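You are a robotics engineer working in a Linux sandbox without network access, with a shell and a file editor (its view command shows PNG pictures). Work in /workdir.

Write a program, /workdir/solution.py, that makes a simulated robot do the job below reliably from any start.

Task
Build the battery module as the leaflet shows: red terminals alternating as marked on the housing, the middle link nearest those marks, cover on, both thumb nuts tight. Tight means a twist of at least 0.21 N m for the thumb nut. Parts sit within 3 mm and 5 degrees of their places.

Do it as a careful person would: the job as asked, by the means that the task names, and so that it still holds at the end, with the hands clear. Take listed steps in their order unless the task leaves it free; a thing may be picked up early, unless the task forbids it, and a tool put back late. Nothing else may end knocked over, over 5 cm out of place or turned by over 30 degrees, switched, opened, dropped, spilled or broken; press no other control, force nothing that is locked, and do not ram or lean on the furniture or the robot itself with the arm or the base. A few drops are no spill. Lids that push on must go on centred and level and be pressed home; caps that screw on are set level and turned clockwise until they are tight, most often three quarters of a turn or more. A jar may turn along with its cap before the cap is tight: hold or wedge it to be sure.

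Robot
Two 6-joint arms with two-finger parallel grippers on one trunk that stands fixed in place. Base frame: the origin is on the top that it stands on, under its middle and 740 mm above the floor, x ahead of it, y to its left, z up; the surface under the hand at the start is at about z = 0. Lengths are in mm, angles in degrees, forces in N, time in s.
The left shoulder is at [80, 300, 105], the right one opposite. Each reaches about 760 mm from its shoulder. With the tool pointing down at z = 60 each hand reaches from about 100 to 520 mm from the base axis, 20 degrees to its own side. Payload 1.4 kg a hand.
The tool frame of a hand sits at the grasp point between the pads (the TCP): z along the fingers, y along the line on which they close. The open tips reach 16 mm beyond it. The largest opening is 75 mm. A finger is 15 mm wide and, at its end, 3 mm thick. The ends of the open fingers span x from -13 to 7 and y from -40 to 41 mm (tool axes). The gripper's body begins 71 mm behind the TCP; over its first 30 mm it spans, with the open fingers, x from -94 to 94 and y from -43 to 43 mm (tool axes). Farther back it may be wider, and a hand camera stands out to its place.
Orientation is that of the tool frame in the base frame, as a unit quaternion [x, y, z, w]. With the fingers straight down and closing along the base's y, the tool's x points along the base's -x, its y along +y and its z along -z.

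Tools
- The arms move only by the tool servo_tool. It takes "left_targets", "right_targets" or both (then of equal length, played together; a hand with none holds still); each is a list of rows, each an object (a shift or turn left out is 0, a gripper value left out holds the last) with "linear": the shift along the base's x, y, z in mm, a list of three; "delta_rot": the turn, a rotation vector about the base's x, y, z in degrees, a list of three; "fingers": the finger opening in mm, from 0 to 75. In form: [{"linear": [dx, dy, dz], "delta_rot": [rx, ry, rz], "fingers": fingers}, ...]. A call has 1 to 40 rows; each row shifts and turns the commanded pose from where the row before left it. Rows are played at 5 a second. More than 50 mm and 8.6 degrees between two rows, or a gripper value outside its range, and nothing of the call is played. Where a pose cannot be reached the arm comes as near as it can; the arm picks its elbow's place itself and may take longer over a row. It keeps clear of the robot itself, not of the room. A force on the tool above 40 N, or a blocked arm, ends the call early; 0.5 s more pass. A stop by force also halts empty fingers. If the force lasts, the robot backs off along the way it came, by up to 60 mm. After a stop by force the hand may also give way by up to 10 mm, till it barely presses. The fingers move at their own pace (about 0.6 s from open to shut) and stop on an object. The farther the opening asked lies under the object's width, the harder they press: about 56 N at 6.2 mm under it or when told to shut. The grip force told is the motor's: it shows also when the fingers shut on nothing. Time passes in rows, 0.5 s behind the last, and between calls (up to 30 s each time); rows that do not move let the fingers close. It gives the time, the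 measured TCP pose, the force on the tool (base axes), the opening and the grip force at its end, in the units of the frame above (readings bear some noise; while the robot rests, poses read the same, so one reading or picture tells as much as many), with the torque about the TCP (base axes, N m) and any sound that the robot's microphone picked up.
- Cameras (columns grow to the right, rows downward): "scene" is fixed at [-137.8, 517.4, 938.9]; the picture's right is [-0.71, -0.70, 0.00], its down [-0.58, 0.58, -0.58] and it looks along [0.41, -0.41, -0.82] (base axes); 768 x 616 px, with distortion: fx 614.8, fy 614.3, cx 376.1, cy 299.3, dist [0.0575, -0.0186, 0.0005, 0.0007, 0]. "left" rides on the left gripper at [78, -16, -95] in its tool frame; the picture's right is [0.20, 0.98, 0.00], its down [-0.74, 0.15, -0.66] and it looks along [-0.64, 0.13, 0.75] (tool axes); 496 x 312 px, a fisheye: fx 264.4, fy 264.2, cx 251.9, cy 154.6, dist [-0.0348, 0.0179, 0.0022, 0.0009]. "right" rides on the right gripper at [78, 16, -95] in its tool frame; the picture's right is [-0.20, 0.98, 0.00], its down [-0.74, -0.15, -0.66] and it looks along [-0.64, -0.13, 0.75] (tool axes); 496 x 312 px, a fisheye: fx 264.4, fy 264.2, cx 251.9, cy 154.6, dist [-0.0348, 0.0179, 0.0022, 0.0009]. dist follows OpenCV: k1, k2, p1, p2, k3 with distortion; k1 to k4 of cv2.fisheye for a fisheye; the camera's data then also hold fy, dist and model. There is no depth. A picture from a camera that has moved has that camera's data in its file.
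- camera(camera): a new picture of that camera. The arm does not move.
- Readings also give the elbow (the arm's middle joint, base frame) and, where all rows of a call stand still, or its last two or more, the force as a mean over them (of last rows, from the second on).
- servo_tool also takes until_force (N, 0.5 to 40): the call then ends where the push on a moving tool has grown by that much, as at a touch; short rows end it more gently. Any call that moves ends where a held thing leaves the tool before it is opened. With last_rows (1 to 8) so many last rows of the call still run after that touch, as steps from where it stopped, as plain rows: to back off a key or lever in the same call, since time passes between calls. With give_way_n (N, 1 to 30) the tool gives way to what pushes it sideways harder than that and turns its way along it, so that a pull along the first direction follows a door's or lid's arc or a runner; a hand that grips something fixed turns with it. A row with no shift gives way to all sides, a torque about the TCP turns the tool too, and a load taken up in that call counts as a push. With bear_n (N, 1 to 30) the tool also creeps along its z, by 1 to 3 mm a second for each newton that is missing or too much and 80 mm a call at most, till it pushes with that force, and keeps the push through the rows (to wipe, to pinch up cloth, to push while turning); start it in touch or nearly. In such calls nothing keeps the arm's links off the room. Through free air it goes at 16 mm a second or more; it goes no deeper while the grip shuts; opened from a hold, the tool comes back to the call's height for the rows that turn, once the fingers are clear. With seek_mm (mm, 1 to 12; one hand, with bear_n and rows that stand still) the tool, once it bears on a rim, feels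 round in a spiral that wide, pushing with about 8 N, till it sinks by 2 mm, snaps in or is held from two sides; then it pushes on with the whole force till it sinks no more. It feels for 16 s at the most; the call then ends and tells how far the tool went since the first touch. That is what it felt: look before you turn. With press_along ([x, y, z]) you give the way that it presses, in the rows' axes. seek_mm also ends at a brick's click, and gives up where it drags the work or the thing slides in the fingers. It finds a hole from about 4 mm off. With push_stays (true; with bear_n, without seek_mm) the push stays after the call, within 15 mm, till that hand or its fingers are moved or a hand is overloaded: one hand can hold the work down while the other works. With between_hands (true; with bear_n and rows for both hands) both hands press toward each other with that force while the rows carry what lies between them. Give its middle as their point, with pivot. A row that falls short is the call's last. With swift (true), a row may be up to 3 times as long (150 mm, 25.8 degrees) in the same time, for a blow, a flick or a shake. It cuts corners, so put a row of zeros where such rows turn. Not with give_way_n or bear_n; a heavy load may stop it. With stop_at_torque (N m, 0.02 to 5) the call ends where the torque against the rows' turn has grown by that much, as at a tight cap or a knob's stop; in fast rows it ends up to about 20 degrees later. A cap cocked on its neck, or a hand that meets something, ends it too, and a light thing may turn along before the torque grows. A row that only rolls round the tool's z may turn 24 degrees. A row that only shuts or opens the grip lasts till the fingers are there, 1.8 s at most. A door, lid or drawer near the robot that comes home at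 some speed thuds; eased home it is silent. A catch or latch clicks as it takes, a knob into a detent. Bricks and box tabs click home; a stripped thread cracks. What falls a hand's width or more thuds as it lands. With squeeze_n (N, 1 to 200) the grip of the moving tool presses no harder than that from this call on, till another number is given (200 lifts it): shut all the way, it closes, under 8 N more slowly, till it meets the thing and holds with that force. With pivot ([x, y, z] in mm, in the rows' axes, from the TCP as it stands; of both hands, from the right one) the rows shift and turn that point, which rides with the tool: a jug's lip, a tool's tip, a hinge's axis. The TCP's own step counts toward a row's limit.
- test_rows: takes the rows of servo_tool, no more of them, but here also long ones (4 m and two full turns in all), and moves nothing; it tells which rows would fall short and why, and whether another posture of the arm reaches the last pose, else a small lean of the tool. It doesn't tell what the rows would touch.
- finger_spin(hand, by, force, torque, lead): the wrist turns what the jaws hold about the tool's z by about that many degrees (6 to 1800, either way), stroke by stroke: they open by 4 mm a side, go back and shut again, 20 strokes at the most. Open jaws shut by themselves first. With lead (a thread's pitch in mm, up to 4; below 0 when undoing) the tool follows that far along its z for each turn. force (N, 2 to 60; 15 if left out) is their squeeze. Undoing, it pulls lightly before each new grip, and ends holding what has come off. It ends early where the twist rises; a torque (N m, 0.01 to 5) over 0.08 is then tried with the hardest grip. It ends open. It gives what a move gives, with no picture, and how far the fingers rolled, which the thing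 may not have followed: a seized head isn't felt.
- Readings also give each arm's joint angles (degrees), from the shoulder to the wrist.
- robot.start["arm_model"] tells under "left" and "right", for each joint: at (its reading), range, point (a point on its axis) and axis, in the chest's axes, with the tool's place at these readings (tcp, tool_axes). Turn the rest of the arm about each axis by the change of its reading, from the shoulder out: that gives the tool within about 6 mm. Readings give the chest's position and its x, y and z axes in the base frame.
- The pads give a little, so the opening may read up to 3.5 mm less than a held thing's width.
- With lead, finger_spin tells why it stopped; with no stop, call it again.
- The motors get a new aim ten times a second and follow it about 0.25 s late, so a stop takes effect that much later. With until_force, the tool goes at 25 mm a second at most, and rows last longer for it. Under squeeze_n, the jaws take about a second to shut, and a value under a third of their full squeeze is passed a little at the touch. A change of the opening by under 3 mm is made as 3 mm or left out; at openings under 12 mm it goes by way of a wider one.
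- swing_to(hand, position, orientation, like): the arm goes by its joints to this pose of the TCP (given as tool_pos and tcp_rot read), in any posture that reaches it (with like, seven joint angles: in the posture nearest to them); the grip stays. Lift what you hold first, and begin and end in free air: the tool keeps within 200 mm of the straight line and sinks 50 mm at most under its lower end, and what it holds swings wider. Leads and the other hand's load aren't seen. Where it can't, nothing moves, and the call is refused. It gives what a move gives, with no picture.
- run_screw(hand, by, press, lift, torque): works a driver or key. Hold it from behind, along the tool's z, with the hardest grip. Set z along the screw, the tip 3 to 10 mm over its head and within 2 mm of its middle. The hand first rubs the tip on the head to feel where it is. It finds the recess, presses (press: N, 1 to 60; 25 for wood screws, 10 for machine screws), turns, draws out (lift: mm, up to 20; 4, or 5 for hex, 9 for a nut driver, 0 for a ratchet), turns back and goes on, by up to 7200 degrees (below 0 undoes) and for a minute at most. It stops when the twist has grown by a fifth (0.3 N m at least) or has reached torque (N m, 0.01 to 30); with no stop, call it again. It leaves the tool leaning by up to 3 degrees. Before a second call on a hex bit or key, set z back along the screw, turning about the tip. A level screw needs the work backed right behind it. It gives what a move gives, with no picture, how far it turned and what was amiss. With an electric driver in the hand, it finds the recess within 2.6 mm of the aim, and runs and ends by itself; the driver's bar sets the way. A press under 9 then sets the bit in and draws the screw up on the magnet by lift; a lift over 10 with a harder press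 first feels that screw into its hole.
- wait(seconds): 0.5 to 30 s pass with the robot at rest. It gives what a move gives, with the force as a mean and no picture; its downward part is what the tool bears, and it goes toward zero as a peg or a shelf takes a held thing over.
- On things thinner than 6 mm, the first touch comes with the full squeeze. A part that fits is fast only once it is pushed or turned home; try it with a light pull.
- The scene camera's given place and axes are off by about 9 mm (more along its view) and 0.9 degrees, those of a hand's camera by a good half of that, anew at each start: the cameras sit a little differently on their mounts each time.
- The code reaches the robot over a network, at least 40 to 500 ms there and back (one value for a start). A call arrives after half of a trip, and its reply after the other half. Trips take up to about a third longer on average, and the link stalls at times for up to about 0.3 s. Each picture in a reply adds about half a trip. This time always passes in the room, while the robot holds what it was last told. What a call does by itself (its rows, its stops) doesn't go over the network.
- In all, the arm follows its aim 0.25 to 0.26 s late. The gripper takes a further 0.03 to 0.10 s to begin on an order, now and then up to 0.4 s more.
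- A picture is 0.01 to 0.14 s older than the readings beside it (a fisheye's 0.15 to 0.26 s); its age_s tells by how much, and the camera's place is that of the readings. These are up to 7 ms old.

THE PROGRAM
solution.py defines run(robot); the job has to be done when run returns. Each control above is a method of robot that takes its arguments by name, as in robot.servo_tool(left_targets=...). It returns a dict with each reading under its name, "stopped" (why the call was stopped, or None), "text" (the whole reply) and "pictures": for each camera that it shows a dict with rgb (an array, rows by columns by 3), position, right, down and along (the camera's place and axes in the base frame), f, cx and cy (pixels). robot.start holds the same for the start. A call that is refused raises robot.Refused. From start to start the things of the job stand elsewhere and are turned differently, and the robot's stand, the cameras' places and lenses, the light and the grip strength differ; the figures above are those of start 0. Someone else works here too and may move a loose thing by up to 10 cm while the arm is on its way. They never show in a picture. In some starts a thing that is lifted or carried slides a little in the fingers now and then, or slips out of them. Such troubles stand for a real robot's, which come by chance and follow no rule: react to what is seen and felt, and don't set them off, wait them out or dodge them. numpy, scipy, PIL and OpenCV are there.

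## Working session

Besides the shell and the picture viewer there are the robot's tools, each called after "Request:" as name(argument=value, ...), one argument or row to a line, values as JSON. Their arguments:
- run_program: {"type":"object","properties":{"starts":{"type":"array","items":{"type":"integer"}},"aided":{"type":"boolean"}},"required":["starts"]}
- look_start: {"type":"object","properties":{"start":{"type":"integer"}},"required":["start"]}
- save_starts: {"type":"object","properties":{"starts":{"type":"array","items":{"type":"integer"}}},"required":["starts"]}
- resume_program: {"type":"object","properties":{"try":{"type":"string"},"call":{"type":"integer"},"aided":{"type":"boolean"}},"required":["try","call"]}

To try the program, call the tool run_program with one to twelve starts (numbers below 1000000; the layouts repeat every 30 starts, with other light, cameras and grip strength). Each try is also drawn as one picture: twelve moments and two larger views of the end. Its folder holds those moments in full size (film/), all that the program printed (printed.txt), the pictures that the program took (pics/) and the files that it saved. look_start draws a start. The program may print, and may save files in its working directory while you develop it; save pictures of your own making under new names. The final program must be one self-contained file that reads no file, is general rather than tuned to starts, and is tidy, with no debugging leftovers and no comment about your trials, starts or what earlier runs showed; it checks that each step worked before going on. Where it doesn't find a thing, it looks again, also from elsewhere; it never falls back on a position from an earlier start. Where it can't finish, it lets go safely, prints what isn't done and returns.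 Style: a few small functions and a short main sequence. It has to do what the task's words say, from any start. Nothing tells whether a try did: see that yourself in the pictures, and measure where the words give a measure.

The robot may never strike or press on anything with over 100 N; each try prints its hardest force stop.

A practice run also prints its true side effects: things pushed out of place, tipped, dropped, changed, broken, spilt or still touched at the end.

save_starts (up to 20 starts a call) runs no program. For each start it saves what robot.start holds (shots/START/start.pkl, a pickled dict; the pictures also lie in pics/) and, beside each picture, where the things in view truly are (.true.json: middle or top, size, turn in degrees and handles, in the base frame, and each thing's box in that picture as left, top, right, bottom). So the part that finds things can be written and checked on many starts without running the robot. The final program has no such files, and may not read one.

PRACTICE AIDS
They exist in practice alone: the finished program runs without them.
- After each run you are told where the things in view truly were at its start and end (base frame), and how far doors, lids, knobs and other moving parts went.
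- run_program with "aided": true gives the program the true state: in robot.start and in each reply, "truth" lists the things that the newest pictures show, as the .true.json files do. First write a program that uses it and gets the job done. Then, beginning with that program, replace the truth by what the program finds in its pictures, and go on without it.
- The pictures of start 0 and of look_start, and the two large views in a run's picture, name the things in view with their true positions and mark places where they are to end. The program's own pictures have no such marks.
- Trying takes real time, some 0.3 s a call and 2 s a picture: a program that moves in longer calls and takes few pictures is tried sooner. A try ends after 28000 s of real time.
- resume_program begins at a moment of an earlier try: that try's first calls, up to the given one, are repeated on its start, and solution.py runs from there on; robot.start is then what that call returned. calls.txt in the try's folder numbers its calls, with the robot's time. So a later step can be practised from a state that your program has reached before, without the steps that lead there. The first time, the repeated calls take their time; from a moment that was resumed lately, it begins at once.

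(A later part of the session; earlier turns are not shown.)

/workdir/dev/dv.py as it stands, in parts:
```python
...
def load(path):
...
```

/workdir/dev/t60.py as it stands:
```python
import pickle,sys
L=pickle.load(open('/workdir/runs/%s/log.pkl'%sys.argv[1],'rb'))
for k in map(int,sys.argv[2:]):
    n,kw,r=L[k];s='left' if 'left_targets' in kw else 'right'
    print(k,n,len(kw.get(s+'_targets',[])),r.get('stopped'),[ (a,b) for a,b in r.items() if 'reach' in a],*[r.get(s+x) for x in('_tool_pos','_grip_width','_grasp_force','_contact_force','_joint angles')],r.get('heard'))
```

```bash
cd /workdir/dev; export OMP_NUM_THREADS=1 OPENBLAS_NUM_THREADS=1; python3 t60.py 034_start59 327 328 329; grep -h "MOVE link" ../runs/02[7-9]*/notes.txt ../runs/034*/notes.txt | grep " 114 " | grep -o "(1[45],[0-9]*" | sort | uniq -c; cat > t62.py <<'EOF'
# gather raw postures: blocked and free
import pickle,glob,numpy as np,re
out=[]
for d in sorted(glob.glob('/workdir/runs/0*/log.pkl')):
    try: L=pickle.load(open(d,'rb'))
    except Exception as e: continue
    for k,(n,kw,r) in enumerate(L):
        if n!='servo_tool' or 'left_joint angles' not in r: continue
        s='left' if 'left_targets' in kw else 'right';o='right' if s=='left' else 'left'
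        v=[v for m,v in r.items() if 'out of reach' in m]
        why='' if not v else 'body' if "robot's body" in v[0] else 'other' if 'other arm' in v[0] else 'self' if 'meet' in v[0] else 'reach'
        out.append((d.split('/')[-2],k,s,why,r[s+'_joint angles'],r[s+'_grip_width'],r[o+'_joint angles'],r[o+'_grip_width'],v[0] if v else ''))
pickle.dump(out,open('/tmp/post.pkl','wb'))
import collections;print(collections.Counter(o[3] for o in out))
EOF
python3 t62.py; python3 - <<'EOF'
import pickle
s=pickle.load(open('/workdir/shots/0/start.pkl','rb'))
print([k for k in s]);print(s['arm_model']['left'])
EOF
```

```text
327 servo_tool 11 None [] [391.5, 175.1, 133.8] 17.1 52.2 [0.7, 0.3, 1.0] [19.2, 13.4, 0.0, 86.8, 65.4, 80.6, -24.6] None
328 servo_tool 2 None [] [391.8, 175.1, 133.9] 25.8 0.1 [-1.2, -0.3, -0.1] [19.2, 13.4, 0.0, 86.8, 65.4, 80.7, -24.6] None
329 servo_tool 10 None [] [382.1, 187.5, 184.8] 27.0 0.1 [-0.4, -0.6, -3.5] [17.5, 13.3, 0.0, 75.2, 78.2, 79.9, -26.1] None
     60 (14,0
     62 (15,90
['stopped', 'text', 'clock', 'left_tool_pos', 'left_tcp_rot', 'left_contact_force', 'left_moment', 'left_grip_width', 'left_grasp_force', 'left_joint angles', 'left_elbow', 'right_tool_pos', 'right_tcp_rot', 'right_contact_force', 'right_moment', 'right_grip_width', 'right_grasp_force', 'right_joint angles', 'right_elbow', 'chest position', 'chest axes', 'pictures', 'arm_model']
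{'at': [0.48, 25.16, 0.0, 76.48, 79.07, 89.47, 0.71], 'range': [[-148.0, 173.0], [-88.0, 118.0], [0.0, 0.0], [2.0, 175.0], [-88.0, 88.0], [2.0, 178.0], [-118.0, 118.0]], 'point': [[60.0, 300.0, -40.9], [80.0, 299.8, 0.0], [80.0, 299.8, 0.0], [192.2, 298.9, 239.0], [444.3, 296.8, 248.3], [482.9, 296.5, 173.8], [442.9, 296.5, 139.0]], 'axis': [[0.0, 0.0, -1.0], [0.0083, 1.0, 0.0], [0.0, 0.0, 0.0], [0.0083, 1.0, 0.0], [0.0083, 1.0, 0.0], [0.9999, -0.0083, -0.0124], [0.0125, 0.0091, 0.9999]], 'slides': [False, False, False, False, False, False, False], 'tcp': [397.3, 295.1, 8.6], 'tool_axes': [[-0.9999, -0.004, 0.0125], [-0.0041, 1.0, -0.0091], [-0.0125, -0.0091, -0.9999]]}Traceback (most recent call last):
  File "/workdir/dev/t62.py", line 7, in <module>
    for k,(n,kw,r) in enumerate(L):
          ^^^^^^^^
ValueError: not enough values to unpack (expected 3, got 2)
```

```bash
cd /workdir; ls; wc -l src/*; ls dev | head -150 | tr '\n' ' '; ls runs 2>/dev/null | tail -30
```

```text
dev
pics
runs
shots
solution.py
src
start0
   88 src/a_frames.py
   75 src/b_shapes.py
  110 src/c_parts.py
  243 src/d_view.py
  197 src/e_arm.py
  300 src/f_plan.py
  158 src/g_find.py
  223 src/h_bench.py
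  402 src/i_work.py
   16 src/j_main.py
 1812 total
a.png b.png ba.py build.py cal1.pkl cal2.pkl cam.py ckname.py dims.json dims2.json dv.py dv2.py e1.py e21.py e22.py e23.py e24.py e25.py e26.py e27.py e28.py e29.py e30.py e31.py e32.py e33.py e34.py e35.py e36.py ed.py ev.py ev0.py ev2.py explib.py fake.py fing.py geo.py hba.pkl hsv.pkl hviews.pkl kin.py kin2.py l0.png l1.png lay.py lg.py m0.png m1.png m2.png mont.py nt.sh o1.txt o2.txt off.py p1.py p2.py plot.py rp.py spy.py src_029 src_034 t1.py t10.py t11.py t12.py t13.py t14.py t15.py t16.py t17.py t18.py t19.py t2.py t20.py t21.py t22.py t23.py t24.py t25.py t26.py t27.py t28.py t29.py t3.py t30.py t31.py t32.py t33.py t34.py t35.py t36.py t4.py t40.py t41.py t42.py t43.py t44.py t45.py t46.py t47.py t48.py t49.py t5.py t50.py t51.py t52.py t53.py t54.py t55.py t56.py t57.py t58.py t59.py t6.py t60.py t61.py t62.py t7.py t8.py t9.py vis.py x1.py x10.py x11.py x12.py x2.py x3.py x4.py x5.py x9.py 029_start31
029_start33
029_start34
029_start40
029_start43
029_start45
029_start46
029_start48
029_start49
029_start72
029_start74
030_start0
030_start1
031_start0
031_start1
032_start3
032_start4
033_start43
034_start36
034_start37
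034_start38
034_start39
034_start51
034_start54
034_start55
034_start56
034_start57
034_start58
034_start59
034_start62
```

```bash
cd /workdir/src; cat e_arm.py f_plan.py
```

```text
# ---------------------------------------------------------------- arms

JOINTS = [((0, 0, 0), 2), ((20, 0, 0), 1), ((0, 0, 264), 1), ((-60, 0, 245), 1), ((0, 0, 74), 0), ((0, 0, 0), 2)]
TOOL = shift(44, 0, 166.3)
LIMITS = np.array([[-140, -88, 26, -88, -88, -118], [140, 118, 175, 88, 88, 118]])
ROOMY = LIMITS + np.outer((1, -1), (4, 4, 18, 6, 6, 6))
# How far the base, the joints' zeros and the tool may be from where the readings have them.
ARM_DOUBT = np.array([15, 15, 8, 1, 1.5, 2.5, 1, 2, 2, 3, 3, 3, 1.5, 1.5, 1.5, .5, .5, .5])


def chain(angles):
    """The frames of the six joints and of the tool, from the shoulder."""
    frames = [np.eye(4)]
    for (offset, axis), angle in zip(JOINTS, np.moveaxis(angles, -1, 0)):
        frames.append(frames[-1] @ shift(*offset) @ turn(axis, angle))
    return frames[1:] + [frames[-1] @ TOOL]


def unchain(pose):
    """The joint angles for tool poses seen from the shoulder; nan where they are too far."""
    x, y, z = np.moveaxis((pose @ inv(TOOL))[..., :3, 3], -1, 0)
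    bearing = np.arctan2(y, x)
    axes = turn(2, -np.degrees(bearing)) @ pose
    pitch = np.arctan2(axes[..., 0, 2], axes[..., 2, 2]) % (2 * np.pi)
    out, up = np.hypot(x, y) - 20 - 74 * np.sin(pitch), z - 74 * np.cos(pitch)
    upper, fore = 264, np.hypot(60, 245)
    cosine = (out ** 2 + up ** 2 - upper ** 2 - fore ** 2) / (2 * upper * fore)
    bend = np.arccos(np.where(abs(cosine) < 1, cosine, np.nan))
    shoulder = np.arctan2(out, up) - np.arctan2(fore * np.sin(bend), upper + fore * cosine)
    elbow = bend + np.arctan2(60, 245)
    return np.degrees(np.stack([bearing, shoulder, elbow, pitch - shoulder - elbow, np.arcsin(-axes[..., 1, 2]),
                                np.arctan2(axes[..., 1, 0], axes[..., 1, 1])], -1))


def slack(angles):
    """Degrees left to the nearest joint limit; toward the stretched elbow they count less."""
    return np.nan_to_num(np.minimum((angles - LIMITS[0]) / (1, 1, 4, 1, 1, 1), LIMITS[1] - angles).min(-1), nan=-99)


def friction(angles):
    """How far each joint trails its command; the shoulder's share grows with the reach."""
    return np.array([.42, .3 + norm(chain(angles)[-1][:2, 3]) / 400, .9, .68, .6, .52])


def aim(heading, tilt):
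    """The tool pointing down, then tilted so that the fingers lead toward the heading."""
    return turn(2, heading) @ turn(1, 180 - tilt)


def ease(count):
    """Shares of a way that start and end slowly."""
    return .5 - .5 * np.cos(np.linspace(0, np.pi, count + 1))


class Arm:
    """One arm: its calibration, its readings and moves that allow for its joints' friction."""

    def __init__(self, robot, side):
        self.robot, self.side, self.sign = robot, side, 1 if side == 'left' else -1
        self.base = shift(60, 300 * self.sign, 105)
        self.errors, self.sightings, self.places = np.zeros(18), [], []
        self.drift = np.eye(4)
        self.bias, self.other = np.zeros(6), None
        self.load, self.hold, self.grip = None, None, None
        self.read(robot.start)
        self.command, self.stopped = self.reading, False
        self.lens = View(robot.start['pictures'][side])
        self.mount = inv(self.reading) @ self.lens.pose

    def read(self, reply):
        """Takes the joint readings, sharpened by the finer reading of the tool's place."""
        joints = np.delete(reply[self.side + '_joint angles'], 2) - np.array([0, 0, 0, 0, 90, 0])
        joints[[0, 4, 5]] *= -self.sign
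        places = (self.base @ chain(joints + np.vstack([np.zeros(6), .1 * np.eye(6)]))[-1])[:, :3, 3]
        slopes, miss = (places[1:] - places[0]) / .1, reply[self.side + '_tool_pos'] - places[0]
        self.angles = joints + np.linalg.solve(slopes @ slopes.T + 10 * np.eye(6), slopes @ miss)
        self.reply, self.reading = reply, self.base @ chain(self.angles)[-1]
        self.twist = reply[self.side + '_moment'][2]
        self.opening, self.force = reply[self.side + '_grip_width'], np.array(reply[self.side + '_contact_force'])
        if self.load:
            self.load.pose = self.tool() @ self.grip

    def frames(self, angles, errors=None):
        """The true frames of the joints and the tool at these readings."""
        base, zeros, tool = (self.errors if errors is None else errors).reshape(3, 6)
        shoulder = self.drift @ self.base @ to_pose(base)
        frames = [shoulder @ pose for pose in chain(angles + zeros)]
        return frames[:-1] + [frames[-1] @ to_pose(tool)]

    def tool(self, angles=None):
        return self.frames(self.angles if angles is None else angles)[-1]

    def solve(self, pose):
        base, zeros, tool = self.errors.reshape(3, 6)
        return unchain(inv(self.drift @ self.base @ to_pose(base)) @ pose @ inv(to_pose(tool))) - zeros

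    def anchor(self, view=None):
        """Takes what a fitted view tells of the hand's true pose, for small moves; no view forgets it."""
        self.drift = view.pose @ inv(self.tool() @ self.mount) @ self.drift if view else np.eye(4)

    def pieces(self, angles, opening, errors=None):
        """The arm's models with their poses: links from the base on, gripper, camera, fingers."""
        *joints, tool = self.frames(angles, errors)
        return (list(zip(LINKS, joints)) + [(GRIPPER, tool), (CAMERA, tool @ self.mount)]
                + [(FINGERS[sign], tool @ shift(y=sign * opening / 2)) for sign in BOTH])

    def body(self, angles=None):
        pieces = self.pieces(self.angles if angles is None else angles, self.opening)
        return [Thing('arm', pose, model, 0 if model is LINKS[0] else 15) for model, pose in pieces]

    def calibrate(self):
        """Fits the arm's errors to its sightings: joint readings, true camera pose and landmark."""
        angles, seen, marks = (np.array(column) for column in zip(*self.sightings))

        def misses(errors):
            cameras = self.frames(angles, errors)[-1] @ self.mount
            return to_step(inv(marks) @ cameras @ inv(seen) @ marks) / (1, 1, 1, .3, .3, .3)

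        for scale in (50, 10, 4, 2, 2, 2):
            now = misses(self.errors)
            slopes = np.array([(misses(self.errors + step / 100) - now).ravel() for step in np.diag(ARM_DOUBT)]) * 100
            pull = slopes / np.repeat(1 + (now ** 2).mean(1) / scale ** 2, 6)
            steps = np.linalg.solve(pull @ slopes.T + np.eye(len(pull)), pull @ now.ravel() + self.errors / ARM_DOUBT)
            self.errors = self.errors - steps * ARM_DOUBT

    def play(self, path, **options):
        """Commands these joint angles, one row each, or more where a row would be too long."""
        rows = []
        for goal in self.base @ chain(np.clip(path + self.bias, LIMITS[0] + .5, LIMITS[1] - .5))[-1]:
            step = np.r_[goal[:3, 3] - self.command[:3, 3], to_step(goal @ inv(self.command))[3:]]
            count = int(max(norm(step[:3]) / 48, norm(step[3:]) / 8.2)) + 1
            rows += [{'linear': list(step[:3] / count), 'delta_rot': list(step[3:] / count)}] * count
            self.command = goal
        for first in range(0, len(rows), 40):
            self.send(rows[first:first + 40], **options)

    def send(self, rows, **options):
        reply = self.robot.servo_tool(**{self.side + '_targets': rows}, **options)
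        self.read(reply)
        self.other.read(reply)
        moving = 'linear' in rows[0]
        if reply['stopped'] or moving and any('out of reach' in name for name in reply):
            self.command, self.stopped = self.reading, True
            if moving:
                raise Trouble(reply['stopped'] or 'a move fell short')
        if self.load and self.opening < 1.5:
            raise Trouble(f'the {self.load.kind} has slipped out')

    def follow(self, path, shake=0, touching=False, **options):
        """Moves along a path of joint angles, each joint led by its friction.

        A fading shake of that many rows at the end frees the joints, so that they rest where they
        are told. Unless the tool is touching something, what is then missing is learnt as sag.
        """
        path = np.array(path)
        if slack(path).min() < min(slack(self.angles) - .5, 0):
            raise Trouble('a move is out of reach')
        speeds, lag = np.gradient(path, axis=0), friction(path[-1])
        speeds *= np.ptp(path, axis=0).max() / (abs(speeds).max(1, keepdims=True) + 1e-9)
        led = path + lag * np.clip(speeds / .3, -1, 1)
        waves = np.linspace(2.1, .7, shake) * (-1) ** np.arange(shake)
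        rest = path[-1] + np.outer(np.r_[waves, 0], lag * (1, 1, -1, 1, 1, 1)) if shake else led[-1]
        self.play(np.vstack([led, rest]), **options)
        if shake and not touching and self.stopped:
            # A stop has reset the commanded pose; where the arm now rests tells what it became.
            self.command, self.stopped = self.base @ chain(self.angles + self.bias)[-1], False
        elif not touching and not self.stopped and norm(self.force) < 9:
            self.bias += (.7 if shake else .5) * np.clip(path[-1] - self.angles, -3, 3)

    def sweep(self, *stops):
        """The path from here through these joint angles, at travelling speed."""
        corners = np.array([self.angles, *stops])
        moves = norm(np.diff(self.tool(corners)[:, :3, 3], axis=0), axis=1) / 42
        turns = abs(np.diff(corners, axis=0)).max(1) / 8
        times = np.r_[0, np.cumsum(np.maximum(moves, turns) + 1e-6)]
        moments = ease(int(times[-1] * 1.4) + 2) * times[-1]
        return np.column_stack([np.interp(moments, times, column) for column in corners.T])

    def line(self, goal, pace=10):
        """The path that takes the tool straight to the goal, by about that many mm a row."""
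        start = self.tool()
        step = to_step(inv(start) @ goal)
        count = int(max(norm(step[:3]) / pace, norm(step[3:]) / 4)) + 1
        return self.solve(np.array([blend(start, goal, share) for share in ease(count)]))

    def settle(self, goal, within=1.2):
        """Goes straight to the goal and corrects till the tool is there; its height matters less."""
        for _ in range(4):
            miss = (goal - self.tool())[:3, 3] * (1, 1, .5)
            if norm(miss) < within and apart(goal, self.tool())[1] < .3 + within / 2:
                break
            self.follow(self.line(goal), shake=12)

    def set_fingers(self, opening, squeeze=200):
        self.send([{'fingers': opening}, {}], squeeze_n=squeeze)


# ---------------------------------------------------------------- planning

RANDOM = np.random.default_rng(0)
PINCH = shift(-3, 0, 7)
# Height of the pinch, headings, width, opening for the approach, and how far over its seat it is let go.
GRASPS = {
    'separator': [(72, (90, 270), 4, 24, 0)],
    'cell': [(89, (90, 270), 26, 48, 17), (89, (90, 270), 26, 48, 0), (85, (0, 180), 56, 75, 0)],
    'link': [(14, (0, 180), 17, 36, 0), (15, (90, 270), 17, 36, 0)],
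    'cover': [(19, (0, 180), 12, 40, 0), (19, (90, 270), 60, 75, 0)],
    'nut': [(15, range(0, 360, 15), 27.5, 50, 0)]}
# For a fallen part: height of the pinch, headings and width.
FALLEN_GRASPS = {'cell': [(66, (0, 180), 56), (66, (90, 270), 26)], 'link': [(1, (90, 270), 56)],
                 'nut': [(10.5, range(0, 360, 15), 27.5)]}
# The axis and angle by which a fallen part is turned in one move, and the height at which it is then let go.
TIPPING = {'cell': (0, 90, 0), 'link': (0, 62, 9), 'nut': (1, 72, 3)}
# The turn after which a part looks the same.
PERIOD = {'separator': 180, 'cell': 360, 'link': 180, 'cover': 180, 'nut': 15}
# The heights over its seat at which a part is lined up, and the height below which it has entered.
STAGES = {'separator': [47], 'cell': [106, 47], 'link': [18], 'cover': [24], 'nut': [19]}
ENTERED = {'separator': 32, 'cell': 32, 'link': 5, 'cover': 9, 'nut': 9.3}
SPARE = 8
# A nut's turn per stroke, its pitch, and the torque in N m that it is given.
STROKE, THREAD, TIGHT = 100, 1, .4
# Scores are negative; a move that scores less than FAIR is better made by way of a spot on the bench.
FAIR = -14
Hold = namedtuple('Hold', 'key pose width opening drop back skew lean cost')
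Move = namedtuple('Move', 'score arm part take leave goal')


def gap(points, things, far=40):
    """The distance from each point to the nearest of the things, less their margins, up to far."""
    gaps, low, high = np.full(len(points), float(far)), points.min(0), points.max(0)
    for thing in things:
        model, reach = thing.model, far + thing.margin
        middle = carry(thing.pose, model.middle)
        if norm(middle - np.clip(middle, low, high)) < model.radius + reach:
            local = carry(inv(thing.pose), points)
            x, y, z = (abs(local - model.middle) < model.high - model.middle + reach).T
            near = np.flatnonzero(x & y & z)
            if len(near):
                gaps[near] = np.minimum(gaps[near], model.distance(local[near]) - thing.margin)
    return gaps


def own_room(pieces):
    """For each posture: the room between an arm's hand, with its load, and its base and upper arm."""
    points = np.concatenate([carry(pose, model.skin[::2]) for model, pose in pieces[5:]], 1)
    gaps = [model.distance(carry(inv(pose), points).reshape(-1, 3)) for model, pose in pieces[:2]]
    return np.minimum(*gaps).reshape(len(points), -1).min(1)


def clearance(arm, path, things, opening, load=None):
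    """For each posture: the room left round the arm and its load, and the hand's height over the bench."""
    pieces = arm.pieces(path, opening) + ([(load.model, arm.tool(path) @ arm.grip)] if load else [])
    skins = [carry(pose, model.skin) for model, pose in pieces[1:]]
    points, hand = np.concatenate(skins, 1), np.concatenate(skins[4:], 1)
    margins = np.concatenate([np.full(len(model.skin), model.margin) for model, _ in pieces[1:]])
    # Near its own shoulder the arm's place is well known.
    margins = margins * np.clip(norm(points - arm.base[:3, 3], axis=2) / 150 - .2, 0, 1)
    gaps = np.minimum(gap(points.reshape(-1, 3), things).reshape(len(path), -1), points[..., 2] + 2)
    # The wrist must not pass over the shoulder, where the arm would have to flip.
    room = np.minimum((gaps - margins).min(1), (inv(pieces[0][1]) @ pieces[4][1])[:, 0, 3] - 40)
    # The robot itself keeps the hand off its body, and for that it goes by the raw commands.
    raw = own_room(arm.pieces(path + arm.bias, opening, np.zeros(18))) - 15
    room = np.min([room, own_room(pieces) - 4, np.maximum(raw, raw / 7)], axis=0)
    return room, hand[..., 2].min(1)


def route(arm, goal, things):
    """A path to these joint angles that stays high and clear of the things."""
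    def judge(vias):
        path = arm.sweep(*vias, goal)
        fine = np.vstack([path, (path[1:] + path[:-1]) / 2])
        room, height = clearance(arm, fine, things, arm.opening, arm.load)
        ways = np.minimum(*(abs(fine - end).max(1) for end in (arm.angles, goal)))
        least = min(room[0], room[len(path) - 1])
        shortfall = np.maximum(np.minimum(least + 1.5 * ways, 22) - room, 0)
        low = np.maximum(np.minimum(height[[0, len(path) - 1]].min() + 5 * ways, 130) - height, 0)
        return len(path) + (shortfall ** 2).sum() / 10 + low.sum() / 30, room.min() > min(least - 2, 8), path

    ends, middles = np.array([arm.angles, goal]), np.linspace(arm.angles, goal, 5)[[1, 3]]
    raised = [arm.solve(step) for step in (shift(z=80) @ arm.tool(ends), arm.tool(ends) @ shift(z=-70))]
    raised = [np.clip(np.where(np.isnan(each), middles, each), *ROOMY) for each in raised]
    folded = ends * (1, 0, 0, 0, 0, 1) + (0, -30, 112, 82, 0, 0)
    guesses = [np.array([first[0], second[1]]) for first, second in itertools.product([middles, folded, *raised], repeat=2)]
    (cost, safe, path), vias = min(((judge(vias), vias) for vias in guesses), key=lambda pair: pair[0][0])
    for count in range(200):
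        if safe and (cost < len(path) + 2 or count > 24):
            return path
        change = RANDOM.normal((0, -.5, -.3, 0, 0, 0), 1, (2, 6)) * (8, 12, 12, 8, 6, 10) * RANDOM.uniform(.3, 1.5)
        trial = np.clip(vias + change[RANDOM.integers(2, size=2)], *ROOMY)
        result = judge(trial)
        if result[0] < cost:
            vias, (cost, safe, path) = trial, result
    raise Barred(f'the {arm.side} arm finds no free way')


@functools.cache
def holds(kind, cramped):
    """All ways to pinch a part. Holds with the same key differ only by the part's symmetry.

    Cramped holds are begun from closer by and less open, or askew or leaning, so that the closing
    fingers turn the part.
    """
    slants = [(skew, 0) for skew in range(-36, 37, 12)] + [(0, -12), (0, 12)]
    return [Hold((height, heading % PERIOD[kind], tilt), shift(z=height) @ aim(heading, tilt) @ inv(PINCH), width,
                 min(opening + abs(skew) * width / 32 + abs(lean) / 3, 75), drop, back, skew, lean,
                 ((tilt - 15) / 18) ** 2 + drop / 14 + (60 - back) / 20 + abs(skew) / 6 + abs(lean) / 4)
            for height, headings, width, wide, drop in GRASPS[kind] if not (cramped and drop)
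            for back, opening in [(60, wide)] + cramped * [(30, width + 11)]
            for skew, lean in (slants if cramped and 10 < width < 27 else [(0, 0)])
            for heading in headings for tilt in range(-38, 80, 4)]


def fallen_holds(part):
    """The ways to pinch a fallen part from above, with the fingertips just over the bench.

    Metal glares when it is seen from straight above, so holds with that view cost more.
    """
    tips = [(x, 0, FINGER_CUTS[0][0]) for x in FINGER_CUTS[0][1:3]]
    for height, headings, width in FALLEN_GRASPS[part.kind]:
        for heading, tilt in itertools.product(headings, range(-180, 180, 3)):
            tool = part.pose @ shift(z=height) @ aim(heading, tilt) @ inv(PINCH)
            if tool[2, 2] < -.65 and abs(tool[2, 1]) < .1:
                pose = inv(part.pose) @ shift(z=max(2.5 - carry(tool, tips)[:, 2].min(), 0)) @ tool
                key, glare = (height, heading % PERIOD[part.kind], tilt), tool[2, :3] @ (-.45, 0, .89) < -.96
                yield Hold(key, pose, width, min(width + 22, 75), 0, 60, 0, 0, 1.5 * glare)


def grasp(hold, pose):
    """The tool's pose for a hold on a part at this pose."""
    pinch = pose @ hold.pose @ PINCH @ turn(0, hold.lean)
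    return frame(pinch[:3, 3] + (0, 0, hold.drop), (turn(2, hold.skew) @ pinch)[:3, :3]) @ inv(PINCH)


def stops(kind, hold, pose, seated=False):
    """The tool poses for taking or leaving a part: drawn back, nearly there, there, lifted and turned."""
    tool, rise = grasp(hold, pose), STAGES[kind][0] + SPARE if seated else lift(kind, hold)
    turns = (-STROKE / 2, -STROKE) if seated and kind == 'nut' else ()
    turned = [shift(z=above) @ pose @ turn(2, angle) @ hold.pose for angle in turns for above in (0, rise)]
    return np.array([tool @ shift(z=-hold.back), tool @ shift(z=-20), tool, shift(z=rise) @ tool, *turned])


def lift(kind, hold):
    """How far a part is lifted before it is carried off."""
    return 40 if kind == 'separator' else min(STAGES[kind][0], hold.back / 2)


def options(arms, kind, pose, things, seated=False, ways=None, keys=None):
    """For each arm and key, the best hold on a part at this pose, with its score."""
    found, usable = {}, [hold for hold in ways or holds(kind, False) if seated or not hold.drop]
    poses = np.array([stops(kind, hold, pose, seated) for hold in usable])
    for arm in arms:
        for hold, path in zip(usable, arm.solve(poses)):
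            free, best = slack(path).min(), found.get((arm, hold.key), (-np.inf,))[0]
            if free > 1.5 and -hold.cost - 12 / free > best and (keys is None or (arm, hold.key) in keys):
                opening = hold.width + 6 if seated else hold.opening
                room = clearance(arm, path, things + arm.other.body()[:1], opening)[0].min()
                score = -hold.cost - 12 / free - 8 / (max(room, -1) + 1.5)
                if room > -1 and score > best:
                    found[arm, hold.key] = score, hold
    return found


def in_module(pose):
    return pose[2, 3] > FLOOR - 1 and upright(pose)


def top_score(found):
    return max((score for score, _ in found.values()), default=FAIR)


def ways_to_take(arms, part, things):
    others = [thing for thing in things if thing is not part]
    found = options(arms, part.kind, part.pose, others)
    return found if top_score(found) > -4 else options(arms, part.kind, part.pose, others, ways=holds(part.kind, True))


def best_move(part, takes, goal, leaves):
    """The best move of the part to the goal, given the options at both ends; its score tells if there is none.

    Holds like those that have gone wrong with this part score less.
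    """
    moves = [Move(-np.inf, None, part, None, None, goal)]
    for arm, key in takes.keys() & leaves.keys():
        (first, take), (second, leave) = takes[arm, key], leaves[arm, key]
        first -= sum(blame * np.exp(-((key[2] - old[2]) / 12) ** 2)
                     for each, old, blame in part.mishaps if (each, old[:2]) == (arm, key[:2]))
        if abs(take.skew) < 20 or not in_module(goal):
            moves.append(Move(first + second, arm, part, take, leave._replace(pose=take.pose), goal @ leave.pose @ inv(take.pose)))
    return max(moves, key=score_of)


def score_of(move):
    return move.score


def free_spots(bench, kind, things):
    """Random poses on the bench, well away from everything, where a part can be set down."""
    for _ in range(1500):
        pose = shift(*RANDOM.uniform((120, -520), (460, 520))) @ turn(2, RANDOM.uniform(0, 360))
        points = carry(pose, MODELS[kind].skin)
        x, y, _ = carry(inv(bench.housing.pose), points).T
        bases = [arm.body()[0] for arm in bench.arms]
        if abs(x).max() < 550 and y.min() > -340 and gap(points, things, 60).min() > 45 and gap(points, bases, 120).min() > 110:
            yield pose


def open_seats(bench, kind):
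    seats = [bench.housing.pose @ seat for seat in SEATS[kind]]
    return [seat for seat in seats if all(apart(seat, thing.seat)[0] > 1 for thing in bench.module())]


def future(bench, kind):
    """The things as they will be once all parts of this kind are in the module."""
    kinds = list(SEATS)[:list(SEATS).index(kind) + 1]
    return ([thing for thing in bench.things if thing.kind not in kinds]
            + [Thing(each, bench.housing.pose @ seat) for each in kinds for seat in SEATS[each]])


def relay(bench, part, takes, seats):
    """A move of the part to a spot on the bench, if possible to one from which it can get to one of the seats."""
    things, best = future(bench, part.kind), best_move(part, {}, None, {})
    leaves = [options(bench.arms, part.kind, seat, [each for each in things if apart(each.pose, seat)[0] > 1], seated=True)
              for seat in seats]
    things = list({*things, *bench.things} - {part})
    for count, spot in enumerate(free_spots(bench, part.kind, things) if takes and part.kind != 'separator' else ()):
        there = options(bench.arms, part.kind, spot, things, keys=set(takes).union(*leaves))
        first = best_move(part, takes, spot, there)
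        onward = max(best_move(part, there, seat, leave).score for seat, leave in zip(seats, leaves))
        best = max(best, first._replace(score=min(first.score, max(onward, FAIR - 4)) - 4), key=score_of)
        if best.score > FAIR + 3 - count / 10:
            break
    return best


def turn_over(bench, part):
    """A move that brings a fallen part nearer to upright or, failing that, to another spot."""
    def move_to(goal, cost=0):
        move = best_move(part, takes, goal, options(bench.arms, kind, goal, things, ways=ways, keys=takes))
        return move._replace(score=move.score - cost)

    kind, things, ways = part.kind, bench.besides(part), list(fallen_holds(part))
    takes, best = options(bench.arms, kind, part.pose, things, ways=ways), best_move(part, {}, None, {})
    axis, angle, height = TIPPING[kind]
    tipped = shift(z=height) @ lying(kind, turn(axis, 90 - 90 * round(part.pose[2, 2]) - angle))
    for count, spot in enumerate(free_spots(bench, kind, things + future(bench, kind)) if takes else ()):
        best = max(best, move_to(spot @ tipped), move_to(spot @ lying(kind, part.pose), 14), key=score_of)
        if best.score > FAIR + 8 - count / 10:
            break
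    return best


def put_aside(bench, move):
    """A move that stands the part, held as in this move, on a free spot of the bench."""
    part, key, moves = move.part, (move.arm, move.take.key), []
    for spot in free_spots(bench, part.kind, future(bench, part.kind) + bench.besides(part)):
        there = options(bench.arms, part.kind, spot, bench.besides(part), keys={key})
        moves += [best_move(part, {key: (0, move.take)}, spot, there)] if there else []
        if len(moves) == 12:
            break
    if not moves:
        raise Trouble(f'there is no room to put the {part.kind} down')
    return max(moves, key=score_of)


def rescue(bench, part):
    """A move for a part that the growing module would cut off, or None."""
    then = top_score(ways_to_take(bench.arms, part, future(bench, part.kind)))
    takes = ways_to_take(bench.arms, part, bench.things) if then < -5 else {}
    if top_score(takes) > then + 2:
        move = relay(bench, part, takes, open_seats(bench, part.kind))
        return move if move.arm else None
    return None


def next_move(bench, kind, seats):
    """The next move of a loose part toward a seat. Parts that will get harder to take go first, fallen ones last."""
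    parts, things = [part for part in bench.loose(kind) if upright(part.pose)], future(bench, kind)
    for arm in bench.arms:
        arm.anchor()
    takes = {part: ways_to_take(bench.arms, part, bench.things) for part in parts}
    leaves = [options(bench.arms, kind, seat, bench.besides(*parts), seated=True) for seat in seats]
    table = [[best_move(part, takes[part], seat, leave) for seat, leave in zip(seats, leaves)] for part in parts]
    plans = [[row[k] for row, k in zip(table, order)] for order in itertools.permutations(range(len(seats)))]
    plan = max(plans, key=lambda moves: sum(max(move.score, FAIR - 8) for move in moves))
    urgency = {part: top_score(takes[part]) - top_score(ways_to_take(bench.arms, part, things)) for part in parts}
    plan.sort(key=lambda move: -urgency[move.part] - max(move.score, FAIR - 8) / 4)
    for move in plan:
        if move.score < FAIR:
            move = max(move, relay(bench, move.part, takes[move.part], [move.goal]), key=score_of)
        if move.arm:
            return move
    for part in bench.loose(kind):
        if part not in parts and (move := turn_over(bench, part)).arm:
            return move
    raise Trouble(f'no {kind} can be brought to its place')
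```

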